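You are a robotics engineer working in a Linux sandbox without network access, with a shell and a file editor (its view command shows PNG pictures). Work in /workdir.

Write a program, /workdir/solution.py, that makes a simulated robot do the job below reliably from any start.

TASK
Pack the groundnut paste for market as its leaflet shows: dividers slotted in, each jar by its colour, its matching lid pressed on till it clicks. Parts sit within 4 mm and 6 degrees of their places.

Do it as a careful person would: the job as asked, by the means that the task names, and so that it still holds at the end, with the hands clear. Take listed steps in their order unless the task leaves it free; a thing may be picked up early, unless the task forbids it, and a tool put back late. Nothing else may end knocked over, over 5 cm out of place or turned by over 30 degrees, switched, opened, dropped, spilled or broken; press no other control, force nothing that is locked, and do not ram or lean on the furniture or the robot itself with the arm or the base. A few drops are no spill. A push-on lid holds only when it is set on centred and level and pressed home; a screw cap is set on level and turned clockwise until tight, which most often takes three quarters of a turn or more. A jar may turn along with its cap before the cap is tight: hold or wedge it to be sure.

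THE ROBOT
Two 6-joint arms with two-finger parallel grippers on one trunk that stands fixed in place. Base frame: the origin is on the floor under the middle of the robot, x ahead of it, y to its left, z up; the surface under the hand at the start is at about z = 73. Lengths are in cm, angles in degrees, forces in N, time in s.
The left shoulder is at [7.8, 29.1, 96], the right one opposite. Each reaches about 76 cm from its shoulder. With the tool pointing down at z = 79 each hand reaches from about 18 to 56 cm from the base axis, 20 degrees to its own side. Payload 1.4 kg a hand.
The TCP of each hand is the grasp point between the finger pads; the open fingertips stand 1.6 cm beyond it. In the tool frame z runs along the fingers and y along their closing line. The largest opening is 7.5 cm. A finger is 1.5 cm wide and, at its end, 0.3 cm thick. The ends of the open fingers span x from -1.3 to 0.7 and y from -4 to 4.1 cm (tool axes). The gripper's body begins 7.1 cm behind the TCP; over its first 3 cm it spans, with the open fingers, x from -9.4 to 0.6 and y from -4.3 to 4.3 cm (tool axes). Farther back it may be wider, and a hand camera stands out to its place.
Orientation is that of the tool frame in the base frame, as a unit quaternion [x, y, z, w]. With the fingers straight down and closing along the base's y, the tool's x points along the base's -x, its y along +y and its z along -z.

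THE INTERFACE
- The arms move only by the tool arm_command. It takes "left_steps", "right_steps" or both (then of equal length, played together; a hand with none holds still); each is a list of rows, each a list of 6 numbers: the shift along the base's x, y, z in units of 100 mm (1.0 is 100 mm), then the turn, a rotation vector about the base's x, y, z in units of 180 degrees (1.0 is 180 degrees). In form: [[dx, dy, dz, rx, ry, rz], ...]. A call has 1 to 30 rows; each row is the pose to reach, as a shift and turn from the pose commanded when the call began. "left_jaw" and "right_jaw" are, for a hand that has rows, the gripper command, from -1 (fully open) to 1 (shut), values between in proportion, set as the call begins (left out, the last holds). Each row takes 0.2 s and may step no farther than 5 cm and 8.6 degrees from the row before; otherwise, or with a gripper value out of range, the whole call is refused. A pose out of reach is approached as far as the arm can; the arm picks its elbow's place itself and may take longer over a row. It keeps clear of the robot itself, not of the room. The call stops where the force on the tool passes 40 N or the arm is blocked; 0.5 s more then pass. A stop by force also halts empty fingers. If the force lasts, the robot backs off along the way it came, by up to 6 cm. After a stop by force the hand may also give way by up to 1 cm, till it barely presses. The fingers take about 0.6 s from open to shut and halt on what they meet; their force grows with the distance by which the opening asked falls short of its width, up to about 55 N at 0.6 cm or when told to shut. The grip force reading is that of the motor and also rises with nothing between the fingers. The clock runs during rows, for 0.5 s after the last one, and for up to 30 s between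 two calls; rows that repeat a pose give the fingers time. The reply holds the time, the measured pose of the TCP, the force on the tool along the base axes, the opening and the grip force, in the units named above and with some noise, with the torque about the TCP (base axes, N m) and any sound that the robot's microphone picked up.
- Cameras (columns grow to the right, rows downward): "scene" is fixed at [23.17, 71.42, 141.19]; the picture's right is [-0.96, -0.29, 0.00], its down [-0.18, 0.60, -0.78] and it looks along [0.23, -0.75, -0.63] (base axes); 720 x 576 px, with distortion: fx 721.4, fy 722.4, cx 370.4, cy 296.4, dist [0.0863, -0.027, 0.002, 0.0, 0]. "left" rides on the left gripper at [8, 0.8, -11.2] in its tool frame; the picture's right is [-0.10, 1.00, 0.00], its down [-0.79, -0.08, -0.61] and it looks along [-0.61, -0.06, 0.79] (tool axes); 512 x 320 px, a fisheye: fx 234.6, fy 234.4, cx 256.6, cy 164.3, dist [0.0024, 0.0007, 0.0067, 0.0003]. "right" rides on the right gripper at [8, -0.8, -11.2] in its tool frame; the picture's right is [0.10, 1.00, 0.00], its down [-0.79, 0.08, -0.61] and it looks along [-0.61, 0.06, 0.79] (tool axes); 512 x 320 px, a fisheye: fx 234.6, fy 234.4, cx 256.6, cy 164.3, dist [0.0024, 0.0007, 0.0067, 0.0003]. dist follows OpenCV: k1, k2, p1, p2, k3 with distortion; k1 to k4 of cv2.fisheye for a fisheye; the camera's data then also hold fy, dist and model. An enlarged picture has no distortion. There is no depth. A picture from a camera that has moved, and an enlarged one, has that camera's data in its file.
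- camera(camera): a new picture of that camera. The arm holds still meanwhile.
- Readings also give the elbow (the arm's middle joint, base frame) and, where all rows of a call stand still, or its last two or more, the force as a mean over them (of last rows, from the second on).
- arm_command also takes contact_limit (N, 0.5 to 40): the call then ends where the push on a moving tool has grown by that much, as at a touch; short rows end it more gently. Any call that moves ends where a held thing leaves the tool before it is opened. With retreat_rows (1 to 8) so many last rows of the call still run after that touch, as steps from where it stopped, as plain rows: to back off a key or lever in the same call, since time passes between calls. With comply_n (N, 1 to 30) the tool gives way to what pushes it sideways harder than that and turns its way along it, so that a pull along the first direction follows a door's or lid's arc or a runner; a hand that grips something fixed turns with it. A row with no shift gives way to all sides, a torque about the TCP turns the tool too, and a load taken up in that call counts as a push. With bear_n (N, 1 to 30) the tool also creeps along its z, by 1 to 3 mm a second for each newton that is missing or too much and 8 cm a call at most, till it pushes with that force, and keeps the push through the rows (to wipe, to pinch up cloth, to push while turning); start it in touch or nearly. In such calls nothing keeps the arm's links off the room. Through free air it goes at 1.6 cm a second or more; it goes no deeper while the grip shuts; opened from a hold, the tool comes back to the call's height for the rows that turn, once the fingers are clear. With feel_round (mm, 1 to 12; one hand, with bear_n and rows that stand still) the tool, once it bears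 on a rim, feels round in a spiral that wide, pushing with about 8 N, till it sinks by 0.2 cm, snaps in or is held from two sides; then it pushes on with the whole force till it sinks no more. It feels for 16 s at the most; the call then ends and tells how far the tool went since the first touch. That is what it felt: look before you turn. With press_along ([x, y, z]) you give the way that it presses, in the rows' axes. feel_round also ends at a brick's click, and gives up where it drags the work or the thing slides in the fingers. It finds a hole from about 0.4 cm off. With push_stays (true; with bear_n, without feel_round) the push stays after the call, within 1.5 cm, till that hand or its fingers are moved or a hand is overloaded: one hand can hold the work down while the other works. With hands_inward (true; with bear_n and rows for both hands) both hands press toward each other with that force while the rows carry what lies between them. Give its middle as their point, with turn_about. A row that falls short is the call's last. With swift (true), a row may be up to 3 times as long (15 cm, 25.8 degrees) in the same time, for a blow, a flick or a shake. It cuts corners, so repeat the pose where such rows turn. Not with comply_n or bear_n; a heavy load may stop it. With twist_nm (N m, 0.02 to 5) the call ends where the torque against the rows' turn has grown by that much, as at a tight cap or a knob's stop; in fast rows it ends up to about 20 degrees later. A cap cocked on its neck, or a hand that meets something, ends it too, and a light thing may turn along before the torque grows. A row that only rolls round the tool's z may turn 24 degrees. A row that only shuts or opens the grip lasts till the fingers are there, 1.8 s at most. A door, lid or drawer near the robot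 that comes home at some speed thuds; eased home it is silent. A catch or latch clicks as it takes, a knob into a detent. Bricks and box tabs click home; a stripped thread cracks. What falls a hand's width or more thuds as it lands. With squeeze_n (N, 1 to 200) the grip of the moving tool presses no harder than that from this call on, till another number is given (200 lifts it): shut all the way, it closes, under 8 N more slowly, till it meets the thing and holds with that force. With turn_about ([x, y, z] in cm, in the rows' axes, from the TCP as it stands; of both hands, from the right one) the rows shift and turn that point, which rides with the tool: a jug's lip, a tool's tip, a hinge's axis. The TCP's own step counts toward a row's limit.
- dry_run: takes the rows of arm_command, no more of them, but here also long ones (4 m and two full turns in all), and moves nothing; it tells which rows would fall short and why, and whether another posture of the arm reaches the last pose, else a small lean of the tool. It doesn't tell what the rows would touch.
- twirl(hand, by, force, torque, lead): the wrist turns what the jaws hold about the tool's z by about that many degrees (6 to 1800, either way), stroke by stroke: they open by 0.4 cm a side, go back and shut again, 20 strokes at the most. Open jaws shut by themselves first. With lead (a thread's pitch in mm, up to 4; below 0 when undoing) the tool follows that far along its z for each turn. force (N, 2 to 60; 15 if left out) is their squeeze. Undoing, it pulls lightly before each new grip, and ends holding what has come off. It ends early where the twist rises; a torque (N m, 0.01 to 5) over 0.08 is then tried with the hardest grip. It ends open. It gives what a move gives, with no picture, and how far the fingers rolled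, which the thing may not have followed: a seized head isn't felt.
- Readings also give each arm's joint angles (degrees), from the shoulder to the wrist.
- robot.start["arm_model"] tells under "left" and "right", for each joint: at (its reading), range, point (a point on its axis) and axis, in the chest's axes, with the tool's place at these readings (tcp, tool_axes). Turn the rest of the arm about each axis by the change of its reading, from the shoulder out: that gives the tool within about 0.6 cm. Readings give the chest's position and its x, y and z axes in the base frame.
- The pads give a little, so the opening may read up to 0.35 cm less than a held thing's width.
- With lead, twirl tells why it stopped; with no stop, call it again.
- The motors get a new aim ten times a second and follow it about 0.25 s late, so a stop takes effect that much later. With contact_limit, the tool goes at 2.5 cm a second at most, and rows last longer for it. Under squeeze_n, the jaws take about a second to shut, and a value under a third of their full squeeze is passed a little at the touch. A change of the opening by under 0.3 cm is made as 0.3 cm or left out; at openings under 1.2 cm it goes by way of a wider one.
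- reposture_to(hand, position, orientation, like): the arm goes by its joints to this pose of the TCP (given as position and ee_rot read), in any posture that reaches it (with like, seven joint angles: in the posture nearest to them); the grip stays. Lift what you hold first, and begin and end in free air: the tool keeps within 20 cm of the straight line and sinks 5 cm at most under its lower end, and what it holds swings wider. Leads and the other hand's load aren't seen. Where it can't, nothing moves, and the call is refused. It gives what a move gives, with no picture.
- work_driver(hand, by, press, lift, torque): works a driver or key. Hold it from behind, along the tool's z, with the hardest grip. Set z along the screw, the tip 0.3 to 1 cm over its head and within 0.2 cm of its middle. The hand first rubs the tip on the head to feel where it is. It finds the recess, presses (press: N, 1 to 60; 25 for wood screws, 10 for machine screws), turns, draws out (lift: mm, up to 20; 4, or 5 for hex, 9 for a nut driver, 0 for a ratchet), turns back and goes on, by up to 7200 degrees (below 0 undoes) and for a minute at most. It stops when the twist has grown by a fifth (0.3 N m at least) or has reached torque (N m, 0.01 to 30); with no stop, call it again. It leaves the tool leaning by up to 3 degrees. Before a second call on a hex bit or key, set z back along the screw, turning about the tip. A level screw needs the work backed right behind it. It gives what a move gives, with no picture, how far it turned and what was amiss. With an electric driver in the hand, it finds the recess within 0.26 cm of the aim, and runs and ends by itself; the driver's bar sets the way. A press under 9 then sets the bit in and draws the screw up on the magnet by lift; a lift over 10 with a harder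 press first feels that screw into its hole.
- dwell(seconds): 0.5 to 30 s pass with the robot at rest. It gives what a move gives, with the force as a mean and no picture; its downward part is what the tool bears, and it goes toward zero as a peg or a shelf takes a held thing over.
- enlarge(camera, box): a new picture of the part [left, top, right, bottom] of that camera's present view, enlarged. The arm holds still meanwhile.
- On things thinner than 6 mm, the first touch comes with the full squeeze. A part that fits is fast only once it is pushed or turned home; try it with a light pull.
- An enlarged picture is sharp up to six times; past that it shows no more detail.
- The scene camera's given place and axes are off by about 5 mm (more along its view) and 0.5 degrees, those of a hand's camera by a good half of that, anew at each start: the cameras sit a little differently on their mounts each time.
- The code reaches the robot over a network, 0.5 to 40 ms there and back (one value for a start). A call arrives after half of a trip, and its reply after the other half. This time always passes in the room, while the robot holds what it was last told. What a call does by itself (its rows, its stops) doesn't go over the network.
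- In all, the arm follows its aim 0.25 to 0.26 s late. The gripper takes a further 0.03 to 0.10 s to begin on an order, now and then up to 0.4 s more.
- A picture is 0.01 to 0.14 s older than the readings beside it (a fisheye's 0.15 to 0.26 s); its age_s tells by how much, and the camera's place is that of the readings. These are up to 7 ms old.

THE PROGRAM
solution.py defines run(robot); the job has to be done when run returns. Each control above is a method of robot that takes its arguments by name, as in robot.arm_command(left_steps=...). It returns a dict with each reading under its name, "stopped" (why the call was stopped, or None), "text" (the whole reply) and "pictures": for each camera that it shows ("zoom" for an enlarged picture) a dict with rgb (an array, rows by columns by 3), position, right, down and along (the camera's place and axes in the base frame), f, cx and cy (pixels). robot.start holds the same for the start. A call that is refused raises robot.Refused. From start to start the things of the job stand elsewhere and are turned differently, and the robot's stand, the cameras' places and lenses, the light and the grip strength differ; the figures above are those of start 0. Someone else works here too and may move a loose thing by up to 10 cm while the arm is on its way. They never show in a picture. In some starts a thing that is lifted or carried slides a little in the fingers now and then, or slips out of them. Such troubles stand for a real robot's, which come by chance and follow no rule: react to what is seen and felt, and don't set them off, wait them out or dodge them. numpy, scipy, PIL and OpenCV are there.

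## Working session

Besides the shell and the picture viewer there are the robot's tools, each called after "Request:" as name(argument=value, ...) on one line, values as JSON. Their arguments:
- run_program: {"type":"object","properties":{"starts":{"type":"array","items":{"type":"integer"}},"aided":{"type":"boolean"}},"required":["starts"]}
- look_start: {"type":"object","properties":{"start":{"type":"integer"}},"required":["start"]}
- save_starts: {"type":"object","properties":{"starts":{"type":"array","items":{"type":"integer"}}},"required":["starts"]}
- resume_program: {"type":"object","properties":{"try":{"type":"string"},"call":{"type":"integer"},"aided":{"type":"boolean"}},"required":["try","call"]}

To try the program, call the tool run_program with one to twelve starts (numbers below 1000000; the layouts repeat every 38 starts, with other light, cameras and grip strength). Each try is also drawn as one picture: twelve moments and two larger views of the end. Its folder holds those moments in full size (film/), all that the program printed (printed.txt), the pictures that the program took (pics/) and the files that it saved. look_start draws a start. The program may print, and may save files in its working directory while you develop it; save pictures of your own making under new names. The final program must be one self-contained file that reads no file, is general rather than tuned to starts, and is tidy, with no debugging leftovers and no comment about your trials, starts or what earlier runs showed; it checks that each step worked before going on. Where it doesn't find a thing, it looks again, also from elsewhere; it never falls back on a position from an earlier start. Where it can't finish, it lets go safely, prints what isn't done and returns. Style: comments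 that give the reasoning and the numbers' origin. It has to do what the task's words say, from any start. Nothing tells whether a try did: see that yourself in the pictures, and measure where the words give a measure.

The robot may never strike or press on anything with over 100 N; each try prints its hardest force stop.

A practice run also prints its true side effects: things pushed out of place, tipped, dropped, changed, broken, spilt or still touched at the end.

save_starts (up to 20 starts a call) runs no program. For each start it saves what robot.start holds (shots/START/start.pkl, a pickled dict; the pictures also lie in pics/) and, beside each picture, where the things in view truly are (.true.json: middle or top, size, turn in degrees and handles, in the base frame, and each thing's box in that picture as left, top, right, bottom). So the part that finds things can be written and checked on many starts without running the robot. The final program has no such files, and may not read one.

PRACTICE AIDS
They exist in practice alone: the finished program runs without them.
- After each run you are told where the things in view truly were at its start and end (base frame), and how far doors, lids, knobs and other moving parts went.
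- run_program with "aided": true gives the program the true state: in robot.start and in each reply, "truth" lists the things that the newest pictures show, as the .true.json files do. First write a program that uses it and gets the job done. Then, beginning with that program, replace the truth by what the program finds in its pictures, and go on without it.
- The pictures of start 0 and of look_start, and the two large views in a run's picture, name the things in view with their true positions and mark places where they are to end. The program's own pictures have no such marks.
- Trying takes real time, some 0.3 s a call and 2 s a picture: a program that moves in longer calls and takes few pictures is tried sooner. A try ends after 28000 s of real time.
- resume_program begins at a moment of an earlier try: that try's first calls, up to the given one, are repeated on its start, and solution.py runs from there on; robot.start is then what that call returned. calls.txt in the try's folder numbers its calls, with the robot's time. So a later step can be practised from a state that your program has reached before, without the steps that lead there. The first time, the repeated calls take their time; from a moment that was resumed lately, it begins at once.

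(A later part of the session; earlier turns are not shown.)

```bash
cd /workdir/dev; cat src/00_head.py; cat src/90_job.py; cat mk.sh res2.sh ed.py
```

```text
"""Pack a market crate of groundnut paste as its leaflet shows.

The order is the leaflet's: the long divider, the two short ones, the red jars
along the red wall, the yellow jars along the yellow wall, the red lids, the
yellow lids.

The slots leave 1 mm of play, while the hands truly lie up to 1 cm and 6 degrees
from their readings. So the program works by sight, fitting models of the things
to the pictures of the hands' own cameras:

1. The crate is seen from several sides, which tells each arm's errors; views from
   higher up then give a map of the rest.
2. What stands too far is brought near: the crate and the rack are slid by less
   than the 5 cm that the task allows, and jars and lids are drawn or carried in.
3. Each part is taken and set down by eye, with the part and its place in one
   picture. Each lid is then pressed with the fingertips until it is heard to snap.
4. Each step ends with a check from above, and what sits off its place is set right.

A thing that is not where it was is sought again, and a dropped jar is stood up.
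Lengths are in cm and angles in degrees.
"""
import contextlib
import copy
import functools
import itertools

import cv2
import numpy as np
from scipy.optimize import linear_sum_assignment
from scipy.spatial import ConvexHull
from scipy.spatial.transform import Rotation



# ---------------------------------------------------------------------------
# The job
# ---------------------------------------------------------------------------

# The task allows 4 mm, and the views from above are good to 1 mm, at worst to 2 mm.
# A jar that keeps coming to rest off its middle is allowed a little more each time.
WELL_CENTRED, PER_FIX = 0.21, 0.025


def choose(bench, things, seats):
    """Pairs things with seats so that all carries are easy, and gives the one to begin with: (thing, hold, seat)."""
    kind = things[0].kind
    leaves = [best_holds(bench, things[0], bench.crate.T @ seat, LEAVE[kind]) for seat in seats]
    takes = {thing: best_holds(bench, thing, thing.T, opening_for(thing)) for thing in things}
    # The near ones may be what is in the way of the far ones.
    things = [thing for thing in things if takes[thing]]
    if not things:
        raise Trouble(f"a {next(iter(takes))} is out of reach")
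    if not all(leaves):
        raise Trouble(f"the place of a {things[0]} is out of reach")
    costs = np.array([[cheapest(takes[thing], holds)[0] for holds in leaves] for thing in things])
    detours = np.add.outer([easiest(takes[thing]).cost for thing in things], [easiest(holds).cost for holds in leaves])
    detours += RELAY_COST + 0.8 if kind in ROUND else 100
    pairs = zip(*linear_sum_assignment(np.minimum(costs, detours)))
    # The far seats come first, as the hand would otherwise have to reach over full ones.
    i, j = max(pairs, key=lambda pair: (bench.crate.T @ seats[pair[1]])[0, 3] + easiest(leaves[pair[1]]).cost)
    thing = things[i]
    hold = route(bench, thing, takes[thing], leaves[j])[0]
    note("PLAN", thing, thing.T[:2, 3], seats[j][:2, 3], hold.arm.name, hold.tilt, hold.along, round(hold.heading), costs[i, j].round(1))
    return thing, hold, seats[j]


def deliver(bench, arm, seats):
    """Brings the held thing to one of these seats, or to the table if another hold would do much better."""
    thing, key = arm.held, arm.hold.key
    leaves = [best_holds(bench, thing, bench.crate.T @ seat, LEAVE[thing.kind]) for seat in seats]
    seat, holds = min(zip(seats, leaves), key=lambda pair: pair[1][key].cost if key in pair[1] else np.inf)
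    _, hold, spot = route(bench, thing, {key: arm.hold}, holds)
    if spot is not None:
        note("RELAY", spot[:2, 3])
        return set_down(bench, hold, spot)
    if thing.kind == "lid":
        return cap(Setting(bench, hold, seat, min(bench.all("jar"), key=lambda jar: gap(jar.seat, seat)[0])))
    return (stand_in if thing.kind in ROUND else slot_in)(Setting(bench, hold, seat))


def check_dividers(bench, kind):
    """Checks from above that the dividers of this kind are down at both ends."""
    inspect(bench, bench.all(kind))
    for thing in bench.all(kind):
        high = misfit(thing, bench.crate.T @ thing.seat)[:, 2].max()
        note("CHECK", thing, misfit(thing, bench.crate.T @ thing.seat).ravel())
        if high > 0.45:
            thing.seat = None
            raise Trouble(f"the {thing} stands {high:.1f} cm too high")
        thing.T = bench.crate.T @ thing.seat
    return True


def straighten(bench):
    """Checks the jars from above, and sets right those that are amiss. Tells whether all were right."""
    jars, amiss = [thing for thing in bench.packed() if thing.kind in ROUND], []
    inspect(bench, jars)
    for thing in jars:
        off = misfit(thing, bench.crate.T @ thing.seat)[0]
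        if thing.kind == "jar" and (off[2] > 0.5 or norm(off[:2]) > 0.9):
            thing.seat = None
            raise Trouble(f"a {thing} is not down in its cell")
        # Pressing a lid on shakes the other jars about, so they are centred once all have theirs.
        if thing.kind == "capped" and not bench.all("lid") and norm(off[:2]) > WELL_CENTRED + PER_FIX * thing.fixes:
            amiss.append(thing)
    for thing in amiss:
        thing.fixes += 1
        holds = best_holds(bench, thing, thing.T, TAKE[thing.kind])
        if not holds:
            raise Trouble(f"the {thing} is out of reach")
        hold = easiest(holds)
        note("PLAN", "fix", thing.T[:2, 3], thing.seat[:2, 3], hold.arm.name, hold.tilt, hold.along, round(hold.heading), hold.cost)
        grip(bench, thing, hold)
        centre(Setting(bench, hold.arm.hold, thing.seat))
    return not amiss


def advance(bench, kind, colour, seats):
    """Does the next thing that a step needs. Tells whether the step is done and checked."""
    arm, seats = next((arm for arm in bench.arms if arm.held), None), bench.open_seats(kind, seats)
    upset = [thing for thing in bench.things if thing.kind in UPSET]
    if arm and arm.held.kind == "capped":
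        stand_in(Setting(bench, arm.hold, arm.held.seat))
    elif arm and (arm.held.kind, arm.held.colour) == (kind, colour):
        if kind in ROUND or not fetch_far_crate(bench):
            deliver(bench, arm, seats)
    elif arm:
        (turn_over if arm.held.kind in UPSET else put_aside)(bench, arm)
    elif any(set_right(bench, jar) for jar in upset):
        pass
    elif not seats and kind in LENGTH:
        return check_dividers(bench, kind)
    elif not seats:
        return (bench.all("lid") or not push_back(bench)) and straighten(bench)
    elif upset and not bench.loose(kind, colour):
        raise Lost(upset[0], f"the {upset[0]} can't be stood up where it lies")
    elif not (fetch_far_thing(bench) if kind in ROUND else shift_rack(bench) or fetch_far_crate(bench)):
        thing, hold, seat = choose(bench, bench.loose(kind, colour), seats)
        take(bench, thing, hold)
        deliver(bench, hold.arm, [seat])
    return False


def recover(bench, trouble):
    """Gets the hands clear again, and brings the map up to date."""
    if isinstance(trouble, Lost):
        trouble.thing.missing = True
        bench.blanks.append(trouble.thing.T)
    for arm in bench.arms:
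        if arm.held and not holds(arm, arm.held.kind):
            arm.held.T, arm.held.missing, arm.held = arm.tool @ arm.grip, True, None
        if arm.held and isinstance(trouble, Jammed):
            arm.held.carrier = bench.crate
            let_go(arm, LEAVE[arm.held.kind])
        if lowest(arm, arm.tool) < CRUISE:
            if not arm.held:
                arm.jaws(min(FULL_OPENING, arm.opening + 1.2))
            points, radii = hand_points(arm.opening)
            outward = np.clip(2 - berth(apply(arm.tool, points), radii), 0, 2)
            arm.ease(shifted(arm.tool, (outward, 0, CRUISE - lowest(arm, arm.tool))), pace=0.6, fade=4, free=False)
        if not arm.held:
            arm.jaws(FULL_OPENING)
    bench.loosen_crate(0.5, 2.0)
    for thing in bench.things:
        if thing.missing:
            find_again(bench, thing)
            thing.missing = False


def pack(bench, kind, colour, seats):
    """One step of the leaflet. Each trouble is reported, and the step goes on from what is then seen."""
    trouble = None
    for _ in range(12):
        try:
            if trouble:
                recover(bench, trouble)
            if any(advance(bench, kind, colour, seats) for _ in range(16)):
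                return
            break
        except Trouble as new:
            print(f"Trouble: {new}.")
            note("trouble", new)
            trouble = new
    raise Trouble(f"the step of the {Thing(kind, None, colour)}s")


def free_hand(bench, arm):
    """What a hand still holds is stood on a free spot, or else on what lies right under it."""
    with contextlib.suppress(Trouble):
        if arm.held.kind in ("jar", "lid"):
            put_aside(bench, arm)
        else:
            arm.glide([raised(arm.tool, TABLE - lowest(arm, arm.tool))], pace=0.4, contact_limit=8)
    if arm.held:
        let_go(arm, LEAVE[arm.held.kind])


def run(robot):
    bench, left = Bench(robot), list(STEPS)
    try:
        survey(bench)
        while left:
            pack(bench, *left[0])
            del left[0]
        print("The crate is packed.")
    except Trouble as trouble:
        print(f"Gave up on {trouble}. Not done:", ", ".join(f"{Thing(kind, None, colour)}s" for kind, colour, _ in left))
    for arm in sorted(bench.arms, key=lambda arm: not arm.held):
        with contextlib.suppress(Trouble):
            if arm.held:
                free_hand(bench, arm)
            park(arm)
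#!/bin/bash
cd /workdir/dev; cat src/*.py "$@" > ../solution.py; python3 -m py_compile ../solution.py
#!/bin/bash
# res2.sh run_start:call ... : resume the last step
./res.sh 1 "$@"; sed -i 's/for st in \[st for st in STEPS.*: pack/for st in STEPS[-1:]: pack/' x_res.py; ./mk.sh dbg.py x_res.py
def sub(f,a,b):
    p='/workdir/dev/src/'+f;s=open(p).read();assert s.count(a)==1,(f,a,s.count(a));open(p,'w').write(s.replace(a,b))
```

```bash
cd /workdir/dev; cat src/40_arm.py; ls /workdir/runs | tail -20; tail -60 /workdir/runs/060*/log.txt
```

```text
# ---------------------------------------------------------------------------
# An arm. Its joints are: swing, shoulder, elbow, wrist pitch, wrist side, roll.
# The lengths and ranges are those of robot.start["arm_model"].
# ---------------------------------------------------------------------------

UPPER_ARM, FOREARM, WRIST, STRAIGHT = 26.4, 25.22, 7.4, 13.76
TOOL_FROM_WRIST = np.array([4.4, 0.0, 16.63])
DOWN = np.diag([-1.0, 1.0, -1.0])
# The ranges less some room for the dither; the elbow stays well short of straight.
LOWEST = np.array([-120.0, -60.0, 29.0, -85.0, -80.0, -115.0])
HIGHEST = np.array([120.0, 110.0, 165.0, 85.0, 80.0, 115.0])
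# Friction holds each joint until its command is about this far off. The signs
# make the joints' swings cancel at the tool, so that dithered rows stay short.
DEAD_BAND = np.array([0.55, 2.2, -1.6, -1.3, -1.1, 0.8])
# The joints are springs; these rates (N m per degree) make the read force match the one asked for.
STIFFNESS = np.radians([80.0, 80.0, 80.0, 10.0, 10.0, 10.0])
FULL_OPENING = 7.5
# The part of a hand's picture that shows the fingers, what they hold and what lies round it.
AT_THE_FINGERS = [106, 0, 406, 260]


def shoulder(side):
    return np.array([6.0, 30.0 * side, 96.0])


def forward(side, q):
    a, b, c = np.cumsum(q[1:4])
    out = 2.0 + UPPER_ARM * sin(a) + FOREARM * sin(b - STRAIGHT) + WRIST * sin(c)
    up = UPPER_ARM * cos(a) + FOREARM * cos(b - STRAIGHT) + WRIST * cos(c)
    R = turn(2, q[0]) @ turn(1, c - 180) @ turn(0, q[4]) @ turn(2, q[5]) @ DOWN
    return pose(shoulder(side) + out * toward(q[0]) + up * UP + R @ TOOL_FROM_WRIST, R)


def inverse(side, T, elbow=STRAIGHT):
    """The joints for a tool pose. Where the elbow would have to be straighter than given, the tool falls short."""
    wrist = T[:3, 3] - T[:3, :3] @ TOOL_FROM_WRIST - shoulder(side)
    swing = bearing(wrist)
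    M = turn(2, -swing) @ T[:3, :3] @ DOWN
    pitch = 180 + bearing((M[2, 2], M[0, 2]))
    out, up = norm(wrist[:2]) - 2.0 - WRIST * sin(pitch), wrist[2] - WRIST * cos(pitch)
    bend = np.degrees(np.arccos(np.clip(
        (out ** 2 + up ** 2 - UPPER_ARM ** 2 - FOREARM ** 2) / (2 * UPPER_ARM * FOREARM), -1, cos(elbow - STRAIGHT))))
    a = bearing((up, out)) - bearing((UPPER_ARM + FOREARM * cos(bend), FOREARM * sin(bend)))
    b = bend + STRAIGHT
    return np.array([swing, a, b, pitch - a - b, -np.degrees(np.arcsin(M[1, 2])), bearing((M[1, 1], M[1, 0]))])


def limbs(side, T):
    """Points along an arm whose tool is at T: from the shoulder by elbow and wrist to the tool, and back to the camera."""
    swing, lift = inverse(side, T)[:2]
    chain = [shoulder(side), shoulder(side) + UPPER_ARM * (sin(lift) * toward(swing) + cos(lift) * UP),
             *apply(T, [-TOOL_FROM_WRIST, (0, 0, 0), (8, 0, -11.2)])]
    return np.vstack([np.linspace(a, b, 6) for a, b in zip(chain, chain[1:])])


def attitude(heading, tilt):
    """Tool axes with a level closing line, the fingers leaning from straight down toward the heading."""
    return turn(2, heading) @ turn(1, -tilt) @ DOWN


def dithered(rows):
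    """Joint readings from (readings, size), swung to and fro by that share of the dead bands."""
    return [q + DEAD_BAND * size * (-1) ** (i // 2) for i, (q, size) in enumerate(rows)]


class Trouble(Exception):
    """A step did not go as planned; the text says what was seen or felt."""


class Stopped(Trouble):
    """The robot has ended a move early."""


class Lost(Trouble):
    def __init__(self, thing, text=None):
        super().__init__(text or f"the {thing} is not where it was")
        self.thing = thing


class Arm:
    """Takes and gives true poses: `offsets` holds how far the joints lie from their readings."""

    def __init__(self, robot, name):
        self.robot, self.name, self.side = robot, name, 1 if name == "left" else -1
        self.offsets = np.zeros(6)
        self.snaps = 0
        self.take(robot.start)
        # Where the joints would come to rest without friction; all rows count from here.
        self.rest, self.unsure = self.joints, 20.0
        self.given_mount = self.mount = inv(self.tool) @ View(robot.start["pictures"][name]).T
        # What it holds, that thing's pose in the tool's frame, and the hold that was planned for it.
        self.held, self.grip, self.hold = None, None, None
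        self.views = []     # the latest pictures of a held divider, in the tool's frame

    def take(self, reply):
        R = Rotation.from_quat(reply[self.name + "_ee_rot"]).as_matrix()
        self.joints = inverse(self.side, pose(reply[self.name + "_position"], R))
        self.opening = reply[self.name + "_opening"]
        self.snaps += any("heard" in line and ("snap" in line or "click" in line) for line in reply["text"].splitlines())
        self.reply = reply

    @property
    def tool(self):
        return forward(self.side, self.joints + self.offsets)

    @property
    def aim(self):
        return forward(self.side, self.rest + self.offsets)

    def solve(self, T):
        """The joint readings that come nearest to a pose."""
        return np.clip(inverse(self.side, T, LOWEST[2] + self.offsets[2]) - self.offsets, LOWEST, HIGHEST)

    def slack(self, T):
        """Degrees left to the nearest joint limit; below zero out of reach."""
        q = inverse(self.side, T) - self.offsets
        return min((q - LOWEST).min(), (HIGHEST - q).min())

    def look(self, wide=False):
        """A picture of the hand's camera, whole or enlarged, with the best known pose of that camera."""
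        # The picture is older than its readings, so the elbow must have stopped ringing.
        for _ in range(4):
            before = self.tool
            self.play([self.rest])
            if gap(before, self.tool)[0] < 0.05:
                break
        if wide:
            view = View(self.robot.camera(camera=self.name)["pictures"][self.name])
        else:
            view = View(self.robot.enlarge(camera=self.name, box=AT_THE_FINGERS)["pictures"]["zoom"])
        self.joints = view.joints = inverse(self.side, view.T @ inv(self.given_mount))
        self.place(view)
        return view

    def place(self, view):
        """Brings a view and the held thing in line with what is now known of the arm's errors."""
        tool = forward(self.side, view.joints + self.offsets)
        view.T, view.hand = tool @ self.mount, hand_mask(tool, self.opening)
        if self.held:
            self.held.T = self.tool @ self.grip

    def find_mount(self, views):
        """The camera sits up to 1 cm off its given mount; its pictures of the open fingers tell how."""
        for view in views:
            view.T, view.hand = self.given_mount, [(np.eye(4), PALM_MASK)]
        fingers = [(pose((0, s * self.opening / 2, 0)), FINGERS[s]) for s in (-1, 1)]
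        columns = np.kron(np.eye(2), self.given_mount[:3, :3]) @ spread(0.3, [0.3, 0.3, 0.5])
        fit, _ = best_fit(views, fingers, [], self.given_mount[:3, 3], [columns, 1.5 * columns, 2 * columns], 0.52)
        note("fingers", fit)
        if fit.score < 0.35:
            raise Trouble(f"the {self.name} camera does not show its fingers")
        self.mount = inv(fit.motion) @ self.given_mount

    def play(self, path, opening=None, **options):
        """Runs rows through these joint readings, in as many calls as it takes."""
        if opening is not None:
            options[self.name + "_jaw"] = float(1 - 2 * opening / FULL_OPENING)
        # A row may step 5 cm and 8.6 degrees at most; longer steps are split.
        chain, path = [self.rest] + list(path), []
        for a, b in zip(chain, chain[1:]):
            shift, angle = gap(forward(self.side, a), forward(self.side, b))
            path += list(np.linspace(a, b, int(max(shift / 4.5, angle / 7.8)) + 2)[1:])
        for first in range(0, len(path), 30):
            part, base = path[first:first + 30], forward(self.side, self.rest)
            options[self.name + "_steps"] = [
                [*((T[:3, 3] - base[:3, 3]) / 10).tolist(), *(rotvec(T[:3, :3] @ base[:3, :3].T) / 180).tolist()]
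                for T in (forward(self.side, q) for q in part)]
            try:
                self.take(self.robot.arm_command(**options))
            except self.robot.Refused as refusal:
                raise Trouble(f"a move was refused: {refusal}") from refusal
            if self.reply[self.name + "_joint angles"][3] < STRAIGHT + 3:
                self.unlock()
                raise Trouble(f"the {self.name} elbow locked straight")
            # A row that would meet the robot's own body ends the call too, which does no harm near its goal.
            if self.reply["stopped"] or "out of reach" in self.reply["text"]:
                self.rest, self.unsure = self.joints, 20.0
                if self.reply["stopped"] or gap(self.tool, forward(self.side, path[-1] + self.offsets))[0] > 1:
                    raise Stopped(f"the {self.name} arm was stopped: {self.reply['stopped'] or 'out of reach'}")
                return
            self.rest = part[-1]

    def unlock(self):
        """Rows can't bend an elbow back that has passed through straight; a move by the joints can."""
        T = forward(self.side, inverse(self.side, raised(forward(self.side, self.joints), 6), LOWEST[2] + 10))
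        like = list(self.reply[self.name + "_joint angles"])
        like[3] = LOWEST[2] + 10
        with contextlib.suppress(self.robot.Refused):
            self.take(self.robot.reposture_to(
                hand=self.name, position=T[:3, 3].tolist(), orientation=Rotation.from_matrix(T[:3, :3]).as_quat().tolist(),
                like=like))
        self.rest, self.unsure = self.joints, 20.0

    def rows(self, poses, pace):
        """Joint readings along a chain of poses, `pace` cm or 2.5 times as many degrees apart."""
        chain = [self.aim] + list(poses)
        spans = [max(d, a / 2.5) for d, a in map(gap, chain, chain[1:])]
        marks = np.r_[0, np.cumsum(spans) + 1e-6 * np.arange(1, len(chain))]
        path = []
        for mark in np.linspace(0, marks[-1], int(np.ceil(marks[-1] / pace)) + 1)[1:]:
            i = min(np.searchsorted(marks, mark), len(spans))
            T = between(chain[i - 1], chain[i], (mark - marks[i - 1]) / (marks[i] - marks[i - 1]))
            path.append(self.solve(T))
        return path

    def glide(self, poses, pace=2.5, **options):
        """A plain move, which friction leaves up to 1 cm off."""
        path = self.rows(poses, pace)
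        self.play(path + path[-1:], **options)
        self.unsure += 0.7

    def ease(self, goal, pace=0.4, fade=18, free=True, **options):
        """A move that ends within about 1.5 mm sideways and 3 mm in height.

        The commands swing across each joint's dead band, which cancels the friction
        while the joints themselves swing far less, and the swing fades out at the end.
        In free air the arm's resting place then also shows how much it sags.
        """
        shift, angle = gap(self.aim, goal)
        path = self.rows([goal], max(pace, shift / 26, angle / 65))
        moving, fading = [(q, 1.0) for q in path], [(path[-1], size) for size in np.linspace(1.0, 0.3, fade)]
        try:
            for part in [moving + fading] if len(path) + fade < 30 else [moving, fading]:
                self.play(dithered(part) + path[-1:], **options)
        except Stopped:
            if self.reply["stopped"]:
                raise
            # Right beside its own body the robot shuns the swing and short rows, while a long one leads away.
            return self.play(path[-1:] * 3, **options)
        if free:
            # A running mean, as the scatter of one move is as large as the sag.
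            gain = self.unsure / (self.unsure + 1)
            self.rest, self.unsure = self.rest + gain * (self.joints - self.rest), gain + 0.05

    def bear(self, steps, point, swing=1.0, fade=0, way=-UP):
        """Dithered rows through (tool pose, force in N along the way) at a point of the tool's frame.

        Merely aiming beyond what it meets would make the soft arm slide aside on it.
        Here each joint's spring is wound by just its share of the force.
        """
        path = []
        for T, force in steps:
            q = self.solve(T)
            gone = [apply(forward(self.side, q + self.offsets + 0.01 * e), point) @ way / 100 for e in np.eye(7, 6)]
            path.append(q + np.subtract(gone[:6], gone[6]) / np.radians(0.01) * force / STIFFNESS)
        sizes = swing * np.r_[np.ones(len(path)), np.linspace(0.9, 0.45, fade)]
        self.play(dithered(zip(path + path[-1:] * fade, sizes)) + path[-1:])

    def jaws(self, opening, rows=3, **options):
        self.play([self.rest] * rows, opening, **options)
058_start252
058_start253
058_start254
058_start259
058_start261
058_start264
058_start265
059_start266
059_start268
059_start269
059_start270
059_start273
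059_start274
059_start275
059_start281
059_start290
059_start291
059_start297
059_start299
060_start281
    [28] crate0 score 0.87 n 413 z 0.3 [ 0.05  0.06  0.11 -0.05 -0.04 -0.  ]
     misfit [-0.01 -0.01 -0.03 -0.01 -0.01 -0.03] 0.4 TRUE [ 0.06 -0.03  0.  ] tilt 1 dz 0.1 EST [ 0.02 -0.01 -0.03] 1046
    [29] crate0 score 0.86 n 411 z 0.6 [-0.14  0.07 -0.07  0.02 -0.09 -0.01]
    [30] red jar with its lid score 0.71 n 90 z 0.6 [-0.19  0.14  0.   -0.02  0.02  0.05]
  DONE red jar with its lid [ 0.02 -0.01  0.02  0.02 -0.01  0.02] 2153.9
PLAN fix [66.24 -3.11] [-6.6 -3.3] right 49 0.0 34 3.5433333333333334 call 1050
    [31] crate0 score 0.65 n 85 z 1.4 [-0.2  -0.14 -0.04  0.2  -0.08  0.14]
    [32] crate0 score 0.65 n 82 z 1.0 [-0.15 -0.07 -0.03  0.07  0.03  0.16]
    [33] crate0 score 0.56 n 63 z 1.0 [-0.   -0.03  0.13 -0.01  0.12  0.13]
  take miss [-0.2   0.2   0.32]
  grip 5.4
    [34] crate0 score 0.58 n 64 z 0.6 [-0.09 -0.01 -0.04  0.01  0.04  0.09]
     misfit [-0.44 -0.29 -0.08 -0.44 -0.29 -0.08] 0.1 TRUE [-0.27 -0.2   0.  ] tilt 0 dz 0.0 EST [-0.43 -0.29 -0.08] 1063
    [35] crate0 score 0.63 n 67 z 0.5 [-0.2   0.02 -0.08  0.02  0.02 -0.02]
     misfit [-0.2  -0.09 -0.04 -0.2  -0.09 -0.04] 0.3 TRUE [-0.06  0.03  0.  ] tilt 0 dz 0.0 EST [-0.19 -0.08 -0.04] 1067
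    [36] crate0 score 0.62 n 69 z 0.5 [-0.18  0.06 -0.03  0.01 -0.01  0.03]
     misfit [-0.34 -0.21 -0.02 -0.34 -0.21 -0.02] 0.7 TRUE [-0.23 -0.07  0.  ] tilt 1 dz 0.1 EST [-0.31 -0.19 -0.02] 1071
    [37] crate0 score 0.66 n 69 z 0.5 [-0.17  0.01 -0.08 -0.   -0.02  0.01]
     misfit [-0.03 -0.08 -0.03 -0.03 -0.08 -0.03] 0.5 TRUE [ 0.08 -0.    0.  ] tilt 1 dz 0.1 EST [-0.01 -0.06 -0.03] 1075
    [38] crate0 score 0.69 n 85 z 0.5 [-0.12 -0.14  0.08  0.02  0.01  0.05]
    [39] yellow jar with its lid score 0.55 n 52 z 0.9 [ 0.14 -0.25  0.    0.25  0.29  0.02]
  DONE yellow jar with its lid [-0.1  -0.46 -0.02 -0.1  -0.46 -0.02] 2200.3
PLAN fix [59.87  0.37] [ 0.  -3.3] right 37 0.0 29 2.632257206903711 call 1079
    [40] crate0 score 0.76 n 121 z 0.8 [-0.05  0.14 -0.07 -0.07 -0.12 -0.04]
    [41] crate0 score 0.73 n 124 z 0.5 [ 0.03 -0.04  0.17 -0.04 -0.04 -0.03]
    [42] crate0 score 0.67 n 115 z 0.9 [-0.01 -0.09  0.23 -0.08  0.12  0.  ]
  take miss [-0.07  0.09  0.21]
  grip 5.4
    [43] crate0 score 0.71 n 119 z 0.5 [-0.03 -0.07  0.18 -0.06  0.08 -0.  ]
     misfit [ 0.32  0.19 -0.08  0.32  0.19 -0.08] 0.2 TRUE [0.32 0.14 0.  ] tilt 0 dz 0.0 EST [ 0.31  0.2  -0.08] 1092
    [44] crate0 score 0.67 n 112 z 0.7 [ 0.11 -0.2  -0.01  0.05 -0.08 -0.02]
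     misfit [ 0.04 -0.04 -0.08  0.04 -0.04 -0.08] 0.1 TRUE [ 0.03 -0.15  0.  ] tilt 0 dz 0.0 EST [ 0.04 -0.05 -0.08] 1096
    [45] crate0 score 0.70 n 105 z 0.4 [-0.   -0.13  0.02 -0.01  0.03 -0.02]
    [46] yellow jar with its lid score 0.66 n 67 z 0.8 [-0.12  0.24  0.    0.06  0.08  0.07]
  DONE yellow jar with its lid [ 0.03 -0.13 -0.01  0.03 -0.13 -0.01] 2230.4
PLAN fix [54.3   3.86] [ 6.6 -3.3] left 26 0.0 -48 0.6693637342160491 call 1100
    [47] crate0 score 0.75 n 303 z 1.4 [-0.23 -0.26 -0.19  0.01 -0.36 -0.  ]
    [48] crate0 score 0.76 n 258 z 0.7 [-0.22 -0.04  0.14  0.06 -0.02 -0.02]
    [49] crate0 score 0.80 n 235 z 0.8 [-0.24 -0.11  0.13  0.05  0.01  0.02]
  take miss [-0.19  0.11 -0.04]
  grip 5.36
    [50] crate0 score 0.78 n 253 z 0.8 [-0.11 -0.25  0.23  0.03  0.05  0.05]
     misfit [ 0.18 -0.02 -0.02  0.18 -0.02 -0.02] 0.1 TRUE [ 0.29 -0.23  0.  ] tilt 0 dz 0.0 EST [ 0.18 -0.02 -0.02] 1114
    [51] crate0 score 0.78 n 261 z 0.9 [-0.13 -0.35  0.01 -0.02 -0.02  0.04]
     misfit [-0.11 -0.06 -0.03 -0.11 -0.06 -0.03] 0.1 TRUE [ 0.01 -0.16  0.  ] tilt 1 dz 0.1 EST [-0.11 -0.07 -0.03] 1118
    [52] crate0 score 0.77 n 265 z 0.9 [-0.05 -0.34  0.02 -0.02 -0.01  0.06]
    [53] yellow jar with its lid score 0.64 n 83 z 0.9 [ 0.17  0.24  0.   -0.09  0.09  0.04]
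  DONE yellow jar with its lid [ 0.02 -0.09  0.01  0.02 -0.09  0.01] 2270.0
    [54] crate0 score 0.77 n 495 z 2.3 [ 0.03  0.57 -0.38 -0.39  0.05 -0.18]
    [55] crate0 score 0.91 n 261 z 1.4 [ 0.15  0.02 -0.36 -0.03 -0.15 -0.15]
    [56] crate0 score 0.91 n 455 z 1.6 [ 0.   -0.36 -0.15  0.21 -0.17  0.02]
    [57] lid of red jar with its lid score 0.81 n 114 z 0.4 [ 0.    0.    0.   -0.07 -0.    0.01]
    [58] lid of red jar with its lid score 0.83 n 127 z 0.2 [ 0.    0.    0.   -0.02  0.03  0.  ]
    [59] lid of red jar with its lid score 0.79 n 155 z 0.2 [ 0.    0.    0.   -0.04  0.03  0.  ]
    [60] lid of yellow jar with its lid score 0.84 n 53 z 0.0 [ 0.    0.    0.   -0.01  0.   -0.  ]
    [61] lid of yellow jar with its lid score 0.64 n 55 z 0.5 [ 0.    0.    0.   -0.09  0.09 -0.  ]
    [62] lid of yellow jar with its lid score 0.75 n 113 z 0.4 [0.   0.   0.   0.02 0.09 0.  ]
INSPECT  c[1 0 0][2 0] c[0 0 0][1 -1] c[0 0 0][1 -1] c[0 0 0][1 0] c[1 0 0][0 -1] c[0 -1 0][0 -2]
JUDGE 15  l1/-0 s1/-0 s1/-0 j2/0 j1/0 j2/0 j2/0 j2/0 j2/0 l1/1 l2/-0 l2/-0 l2/-0 l1/1 l2/-0
END calls 1143 clock 2311.1 real 1915 cpu 19
```

```bash
cd /workdir/dev; cat src/80_skills.py
```

```text
# ---------------------------------------------------------------------------
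# Taking and setting down
# ---------------------------------------------------------------------------

# Dividers get the full squeeze in any case; 35 N holds a jar and does not dent a lid.
SQUEEZE, FULL_SQUEEZE = 35, 200
TOP = RIM - FLOOR       # the crate's rim over its floor
NOTCH = 1.6             # a short divider whose notch misses the long one's stands this high
NECK = JAR_H - LID_SEAT  # a lid that misses the jar's neck lies this high


class Jammed(Trouble):
    """The held thing must not be lifted, as the crate would come along."""


def holds(arm, kind):
    """Whether the fingers are shut on such a thing; the pads give by up to 0.35 cm."""
    other = {"jar": 2 * NECK_R, "fallen": JAR_H}.get(kind, np.inf)
    return any(abs(arm.opening - width + 0.1) < 0.35 for width in (WIDTH[kind], other))


def grip(bench, thing, hold):
    """Brings the fingers round a standing thing, looking again at each stage, and shuts them."""
    arm, over, opening = hold.arm, thing.height - TIP[thing.kind], opening_for(thing)

    def look(target, shift):
        if blind(arm, arm.tool, thing.T):
            return None
        view = arm.look()
        # What stands in the crate has been measured from above, which a flat view could only spoil.
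        if thing.carrier is bench.crate:
            bench.sight_crate(view, arm)
        else:
            bench.sight([view], target, shift)
        return view

    call_up(bench, arm)
    above = raised(hold.tool(thing.T), over + 4)
    # Where the slab would hide it from the hand, it is measured from before the slab's edge.
    if blind(arm, hold.tool(thing.T), thing.T):
        above = shifted(above, (max(0, SLAB_X + 2 - (above @ arm.mount)[0, 3]), 0, max(0, CRUISE - lowest(arm, above))))
    # It counts as failed until the fingers are shut on the thing, so that a new try takes another hold.
    bench.failures.append(hold.tool(thing.T))
    travel(arm, above, opening=opening)
    view = look(thing.carrier or thing, 1.0)
    # The map is a centimetre or two off, too much to thread the fingers between things.
    for other in bench.things:
        if view and other is not thing and other.kind in ROUND and not other.carrier and gap(other.T, thing.T)[0] < 14:
            with contextlib.suppress(Lost):
                bench.sight([view], other, 0.8)
    bench.failures.pop()
    hold = best_holds(bench, thing, thing.T, opening, [hold.key]).get(hold.key)
    if not hold:
        raise Trouble(f"the {thing} needs another hold")
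    bench.failures.append(hold.tool(thing.T))
    above = raised(hold.tool(thing.T), over + 4)
    shift, angle = gap(arm.aim, above)
    if shift > 3 or angle > 15:
        travel(arm, above)
    arm.ease(raised(hold.tool(thing.T), over + 0.9), pace=0.8, fade=12)
    look(thing, 0.3)
    for _ in range(3):
        arm.ease(hold.tool(thing.T), free=False)
        # The fingers now hide much of it; should it really be gone, they will close on nothing.
        with contextlib.suppress(Lost):
            look(thing, 0.2)
        miss = hold.tool(thing.T)[:3, 3] - arm.tool[:3, 3]
        note("take miss", miss)
        if norm(miss[:2]) < 0.35 and abs(miss[2]) < 0.35:
            break
        arm.unsure += 0.5
        arm.ease(raised(hold.tool(thing.T), 1.2), fade=12)
    else:
        arm.ease(hold.tool(thing.T), free=False)
    arm.jaws(0, rows=7, squeeze_n=FULL_SQUEEZE if thing.kind in LENGTH else SQUEEZE)
    note("grip", arm.opening)
    if not holds(arm, thing.kind):
        raise Lost(thing, f"the fingers closed to {arm.opening} cm on the {thing}")
    bench.failures.pop()
    # The pads centre the thing between them and set it square to themselves.
    found = inv(arm.tool) @ thing.T
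    up, across = unit(found[:3, 2] * [1, 0, 1]), np.array([0.0, 1.0, 0.0])
    square = np.c_[np.cross(across, up), across, up]
    arm.held, arm.hold = thing, hold
    arm.grip = pose(found[:3, 3] * [1, 0, 1], square @ quarter_turns(square.T @ found[:3, :3]))
    thing.carrier, arm.views = None, []
    arm.unsure += 1


def take(bench, thing, hold):
    arm, slotted = hold.arm, thing.carrier is bench.crate and thing.kind not in ROUND
    grip(bench, thing, hold)
    if slotted:
        draw_out(Setting(bench, arm.hold, inv(bench.crate.T) @ raised(upright(thing.T), FLOOR)))
    else:
        arm.ease(raised(arm.tool, 2.2), fade=8)
    bench.sight_held(arm.look(), arm)


def let_go(arm, opening):
    """Opens the fingers and draws them up clear of the thing."""
    thing = arm.held
    arm.jaws(opening)
    arm.held = None
    arm.ease(raised(arm.tool, thing.height - TIP[thing.kind] + 1.2), pace=0.6, fade=4, free=False)


def tool_for(hold, T):
    """The tool's pose that puts the held thing at T, however it has come to sit in the fingers."""
    held = hold.arm.grip
    turned = T[:3, :3].T @ hold.tool(T)[:3, :3] @ held[:3, :3]
    if hold.kind in ROUND:
        return T @ pose(R=righting(turned[:, 2]) @ turned) @ inv(held)
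    return T @ pose(R=quarter_turns(turned)) @ inv(held)


def misfit(thing, T):
    """Where the two ends of a thing's foot lie from their places, in the frame of its place T."""
    ends = np.outer([-0.5, 0.5], [LENGTH.get(thing.kind, 0), 0, 0])
    found = apply(inv(T) @ thing.T, ends)
    return found[np.argsort(found[:, 0])] - ends


def set_down(bench, hold, spot):
    """Stands the held thing on the table."""
    arm, thing = hold.arm, hold.arm.held
    travel(arm, tool_for(hold, raised(spot, 2.5)))
    bench.sight_held(arm.look(), arm)
    arm.ease(tool_for(hold, raised(spot, 1.0)), fade=12)
    # The table's height is known to about 4 mm, and the soft arm only leans on it.
    arm.ease(tool_for(hold, raised(spot, -0.5)), pace=0.15, fade=6, free=False)
    thing.T, thing.seat = upright(arm.tool @ arm.grip), None
    let_go(arm, TAKE[thing.kind])


def look_from_side(bench, arm):
    """Has the other hand look how a divider that hangs over the crate has turned in the fingers."""
    helper, = (other for other in bench.arms if other is not arm)
    middle, working, ways = arm.held.T[:3, 3], limbs(arm.side, arm.tool), []
    for spot in itertools.product(range(22, 53, 5), helper.side * np.arange(16, 37, 4), [ALOFT]):
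        heading, far = bearing(middle - spot), norm((middle - spot)[:2])
        # At this lean the crate shows under the fingers. Each arm is about 8 cm thick.
        goal = pose(spot, attitude(heading, 22))
        if helper.slack(goal) > 5 and norm(limbs(helper.side, goal)[:, None] - working, axis=-1).min() > 16:
            ways.append((abs(sin(heading - yaw_of(arm.held.T))) - abs(far - 20) / 40, goal))
    if not ways:
        return
    # The two arms' errors differ, so the crate links their pictures.
    in_crate = inv(bench.crate.T) @ arm.tool
    with contextlib.suppress(Trouble):
        travel(helper, max(ways, key=lambda way: way[0])[1], opening=FULL_OPENING)
        view = helper.look(wide=True)
        bench.sight_crate(view, helper, hand_mask(arm.tool, arm.opening))
        tool = bench.crate.T @ in_crate
        fit_grip(arm, [view.carried(tool, hand_mask(tool, arm.opening))], [SNUG, (0.3, 4), (0.8, 10)])
        # That link is good to 3 mm only, and across its line of sight the own camera knows better.
        fit_grip(arm, arm.views[-1:], [(0.08, 0.4), (0.25, 0.4)])
        arm.views = []
    park(helper)


def level(bench, hold):
    """Turns a divider back in the fingers, by standing it on a wall of the crate with a loosened grip."""
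    arm, thing, inward = hold.arm, hold.arm.held, WIDTH["wall"] / 2
    walls = [flat(0, s * (CRATE_Y - inward), RIM) if thing.kind == "long" else flat(s * (CRATE_X - inward), 0, RIM, 90)
             for s in (-1, 1)]
    tool = max((hold.tool(bench.crate.T @ wall) for wall in walls), key=arm.slack)
    touch = TABLE + RIM - lowest(arm, tool)
    travel(arm, raised(tool, touch + 3))
    arm.ease(raised(tool, touch + 1), fade=12)
    # 8 N still hold its weight, but let it turn under a push of 4 N.
    arm.jaws(0, squeeze_n=8)
    arm.bear([(raised(tool, (touch + 1) * max(0, 1 - i / 14)), 4 * min(1, i / 18)) for i in range(26)], np.array(PINCH))
    arm.jaws(0, rows=7, squeeze_n=FULL_SQUEEZE)
    turning = rotvec(righting((arm.tool @ arm.grip)[:3, 2])) @ arm.tool[:3, :3] * [0, 1, 0]
    arm.grip, arm.views = twist(np.r_[turning, 0, 0, 0], np.array(PINCH)) @ arm.grip, []
    arm.ease(raised(tool, 2), fade=4, free=False)
    note("LEVEL", turning, arm.opening)


class Setting:
    """Steers the held thing to its seat in the crate, or onto the jar under that seat."""

    def __init__(self, bench, hold, seat, jar=None):
        self.bench, self.hold, self.seat, self.jar = bench, hold, seat, jar
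        self.arm, self.thing = hold.arm, hold.arm.held
        self.planned = bench.crate.T
        # Whether a divider may have turned in the fingers, which spoils its fit; 0.68 is the usual score.
        self.doubt, self.clearest = False, 0.68

    @property
    def place(self):
        if self.jar:
            return pose(apply(self.jar.T, LID_SEAT * UP), self.bench.crate.T[:3, :3])
        return self.bench.crate.T @ self.seat

    @property
    def misfit(self):
        return misfit(self.thing, self.place)

    @property
    def height(self):
        return self.misfit[:, 2].mean()

    def depths(self):
        """Aims for one try after another; the camera judges least well along its line of sight."""
        ahead = toward(self.hold.heading - yaw_of(self.place))[:2]
        return [depth * ahead for depth in (0, -0.2, 0.2, 0, -0.35, 0.35)]

    def tool(self, height, aside=(0, 0)):
        return tool_for(self.hold, self.place @ pose((*aside, height)))

    def look(self, pushed=False):
        arm = self.arm
        if pushed:
            self.bench.loosen_crate(0.15, 0.5)
        view = arm.look()
        if not holds(arm, self.thing.kind):
            raise Lost(self.thing)
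        self.bench.sight_crate(view, arm)
        shift, angle = gap(self.planned, self.bench.crate.T)
        if not pushed and (shift > 3 or angle > 10):
            raise Trouble(f"the crate has moved by {shift:.0f} cm and {angle:.0f} degrees")
        # In the crate, other edges pass for the held thing's; only a lid stays in plain sight.
        if pushed and self.thing.kind != "lid":
            arm.views = []
        else:
            score = self.bench.sight_held(view, arm)
            self.doubt |= self.thing.kind in LENGTH and score < 0.72 * self.clearest
            if self.height < TOP + 1.5:
                self.clearest = max(self.clearest, score)
        # From lower down the lid hides the jar's mouth.
        if self.jar and self.height > NECK + 2:
            with contextlib.suppress(Lost):
                self.bench.sight([view], self.jar, 0.08, lean=0, lift=0)
        note("   misfit", self.misfit.ravel(), round(tilt_of(inv(self.place) @ self.thing.T), 1))

    def arrive(self, height):
        """The first careful move shows how the arm sags here, so it must end 2 cm clear of everything."""
        for last in (False, False, True):
            travel(self.arm, self.tool(max(height + 1.5, CRUISE - self.place[2, 3])))
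            self.look()
            if last or not self.doubt:
                break
            look_from_side(self.bench, self.arm)
            # The wrist can make up for a few degrees; more would cost reach, and room for the fingers.
            self.doubt, self.clearest = gap(self.tool(0), self.hold.tool(self.place))[1] > 5, 0
            if self.doubt:
                level(self.bench, self.hold)
        self.doubt = False
        self.arm.unsure += 1
        self.lower(height, pace=0.8, fade=14)

    def hover(self, height, aside=(0, 0), within=0.3):
        for _ in range(4):
            if self.doubt:
                self.arrive(height + 1.6)
            self.lower(height, aside, fade=14)
            if not self.doubt and abs(self.misfit[:, :2] - aside).max() < within:
                return

    def lower(self, height, aside=(0, 0), free=True, **options):
        self.arm.ease(self.tool(height, aside), free=free, **options)
        self.look(pushed=not free)

    def bear(self, steps):
        """Rows through (height, sideways shift, downward force). A full last swing would drag the crate by 2 mm."""
        self.arm.bear([(self.tool(height, aside), force) for height, aside, force in steps], self.arm.grip[:3, 3], fade=6)

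    def enter(self, mouth, aside):
        """Comes down on an opening at this height; aiming 1 cm too low makes a push of about 2.5 N."""
        self.hover(mouth + 0.9, aside)
        self.bear([(height, aside, 0) for height in np.r_[np.linspace(mouth + 0.7, mouth - 1, 20), [mouth - 1] * 2]])
        self.look(pushed=True)
        return self.height < mouth - 0.5

    def stir(self, mouth, radius):
        """Feels round for an opening that has been missed."""
        heights = np.linspace(max(self.height, mouth), mouth - 1.2, 8).tolist() + [mouth - 1.2] * 20
        self.bear([(height, radius * sin(180 * i / 27) * toward(40 * i)[:2], 0) for i, height in enumerate(heights)])
        self.look(pushed=True)
        return self.height < mouth - 0.5

    def finish(self):
        """Lets go, and notes how the thing stands; its step ends with a closer check."""
        thing, crate = self.thing, self.bench.crate
        thing.carrier, thing.seat = crate, self.seat
        let_go(self.arm, LEAVE[thing.kind])
        view = self.arm.look()
        self.bench.sight_crate(view, self.arm)
        if thing.kind in ROUND:
            with contextlib.suppress(Lost):
                self.bench.sight([view], thing, 0.2, lean=0.5)
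        else:
            thing.T = crate.T @ self.seat
        note("DONE", thing, misfit(thing, crate.T @ self.seat).ravel(), self.arm.reply["clock"])


def draw_out(setting):
    """Lifts a divider off or out of its slots. A jammed one would lift the crate, so it has to follow freely."""
    arm, first, low = setting.arm, setting.height, setting.arm.tool
    for height in np.arange(first, TOP - 1, 1.2) + 1.2:
        arm.ease(setting.tool(height), pace=0.2, fade=4, free=False)
        # Friction makes a far-stretched arm lag too, so only a picture can tell.
        try:
            setting.look(pushed=True)
            follows = setting.height - first > (arm.tool - low)[2, 3] - 0.7
        except Lost as lost:
            if lost.thing is setting.thing:
                raise
            follows = False
        if not follows:
            arm.ease(low, pace=0.2, fade=4, free=False)
            raise Jammed(f"the {setting.thing} is jammed")
    arm.ease(setting.tool(TOP + 1.4), pace=0.2, fade=4, free=False)


def push_down(setting, aside):
    """Lowers a divider that has entered its slots, and tells whether it got to the floor.

    It is aimed just 1.7 cm lower at a time, as a hard push on one end would turn it in
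    the fingers. Halfway down, a short one's notch has to meet the long one's.
    """
    aim = TOP - 1
    while setting.height > 1:
        before, goal = setting.height, max(setting.height - 1.7, -0.1)
        setting.bear([(height, aside, 0) for height in np.r_[np.linspace(aim, goal, 12), [goal] * 4]])
        setting.look(pushed=True)
        aim = goal
        if setting.height > max(1, before - 0.7):
            at_notch = setting.thing.kind == "short" and abs(setting.height - NOTCH) < 0.5
            if not (at_notch and any(setting.stir(NOTCH, radius) for radius in (0.3, 0.5))):
                return False
    if setting.height > 0.25:
        setting.bear([(-0.1, aside, force) for force in np.interp(range(18), (0, 9, 13, 17), (0, 3, 3, 0.3))])
    return True


def slide_back(setting):
    """The swings walk the light crate toward the robot and into the rack. A divider that is down serves to undo that."""
    bench, away = setting.bench, (setting.planned - setting.bench.crate.T)[:3, 3] * [1, 1, 0]
    if norm(away) > 0.6 and gap(bench.home, bench.crate.T)[0] > 2.5:
        setting.arm.ease(shifted(setting.arm.aim, away), pace=0.15, fade=10, free=False)
        bench.put_crate(shifted(upright(bench.crate.T), away))
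        bench.loosen_crate(0.4, 1.5)
        note("SLID BACK", away)


def slot_in(setting):
    """A divider has 1 mm of play, about as much as the arm's scatter, so it may take some tries.

    Sliding it about on the rim would only drag the light crate along: after a miss it is
    lifted, and aimed a little away from where it landed and from the end that stood higher.
    """
    setting.arrive(TOP + 2.5)
    aside = np.zeros(2)
    for tries in range(1, 21):
        if not setting.enter(TOP, aside):
            ends = setting.misfit
            aside = 0.6 * aside - 0.25 * ends[:, :2].mean(0) + (np.clip(0.25 * (ends[0, 2] - ends[1, 2]), -0.07, 0.07), 0)
        elif push_down(setting, aside):
            slide_back(setting)
            return setting.finish()
        draw_out(setting)
        # Each miss may turn it by a degree or more, which its own camera hardly shows.
        setting.doubt |= tries % 3 == 2
    raise Trouble(f"the {setting.thing} does not enter its slots")


def stand_in(setting):
    """A jar has 3 mm of play each way in its cell."""
    setting.arrive(7.0)
    if not any(setting.enter(TOP, aside) for aside in setting.depths()):
        raise Trouble(f"the {setting.thing} does not enter its cell")
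    # Where it has got in, it is free to go on straight down.
    aside = np.clip(setting.misfit[0, :2] / 2, -0.15, 0.15)
    for force in (0, 2):
        setting.bear([(height, aside, force) for height in np.r_[np.linspace(setting.height, -0.3, 20), [-0.3] * 2]])
        setting.look(pushed=True)
        if setting.height < 0.35:
            break
    if setting.height > 0.8:
        raise Trouble(f"the {setting.thing} sticks {setting.height:.1f} cm over its place")
    setting.finish()


def centre(setting):
    """Lifts the held jar a little and stands it down again, until it stands in the middle of its cell."""
    aside = np.zeros(2)
    # The jar is down at each look, so if a low camera loses the full crate, the check from above can take over.
    with contextlib.suppress(Lost):
        setting.look(pushed=True)
        for attempt in range(4):
            if norm(setting.misfit[0, :2]) < 0.15:
                break
            if attempt:
                aside = np.clip(aside - 0.5 * setting.misfit[0, :2], -0.25, 0.25)
            setting.arm.ease(setting.tool(0.9, aside), fade=8, free=False)
            setting.lower(-0.2, aside, fade=12, free=False)
    setting.finish()


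def press_home(hold, lid):
    """Presses ever harder until the lid snaps, with shut fingertips on its middle.

    Between the pads it would slide and cock.
    """
    arm, snaps, R = hold.arm, hold.arm.snaps, hold.tool(lid.T)[:3, :3]
    tip = fingertip(R)
    tool = pose(apply(lid.T, LID_H * UP) - R @ tip, R)
    arm.jaws(0, rows=5, squeeze_n=20)
    for force in (20, 27, 33, 39):
        arm.ease(raised(tool, 0.8), fade=12)
        # Each press rises and falls within one call, or it would count as blocked.
        with contextlib.suppress(Stopped):
            arm.bear([(raised(tool, height), 0) for height in (0.5, 0.2, 0)]
                     + [(tool, force * share) for share in np.interp(range(25), (0, 10, 14, 23), (0, 1, 1, 0))], tip, swing=0.6)
        note("press", force, arm.reply[arm.name + "_wrist_force"], (arm.tool - tool)[:3, 3])
        if arm.snaps > snaps:
            break
    arm.ease(raised(tool, 3), fade=4, free=False)
    arm.jaws(FULL_OPENING)


def cap(setting):
    """Sets the lid on and presses it home; from then on jar and lid are one thing."""
    bench, arm, jar, lid, snaps = setting.bench, setting.arm, setting.jar, setting.thing, setting.arm.snaps
    try:
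        for aside in setting.depths():
            setting.arrive(NECK + 3.0)
            if setting.enter(NECK, aside) or setting.stir(NECK, 0.6):
                break
            arm.ease(setting.tool(NECK + 1.5), fade=4, free=False)
        else:
            raise Trouble(f"the {lid} does not go on its jar")
        lid.carrier = bench.crate
        let_go(arm, LEAVE["lid"])
        if arm.snaps == snaps:
            view = arm.look()
            bench.sight_crate(view, arm)
            bench.sight([view], lid, 0.2, lean=1.5)
            note("lid", misfit(lid, setting.place)[0], tilt_of(lid.T))
            # A lid that is on the neck lies about 2 mm over its seat; one on the rim would be flipped off by the press.
            if misfit(lid, setting.place)[0, 2] > NECK - 0.25:
                raise Lost(lid, f"the {lid} lies askew on its jar")
            press_home(setting.hold, lid)
    finally:
        if arm.snaps > snaps:
            capped = Thing("capped", jar.T, jar.colour, bench.crate)
            capped.seat = jar.seat
            bench.things = [thing for thing in bench.things if thing not in (jar, lid)] + [capped]
    if arm.snaps == snaps:
        raise Lost(lid, f"the {lid} does not snap")
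    bench.loosen_crate(0.3, 1.0)
    bench.sight_crate(arm.look(), arm)
    note("DONE", lid, arm.reply["clock"])
```

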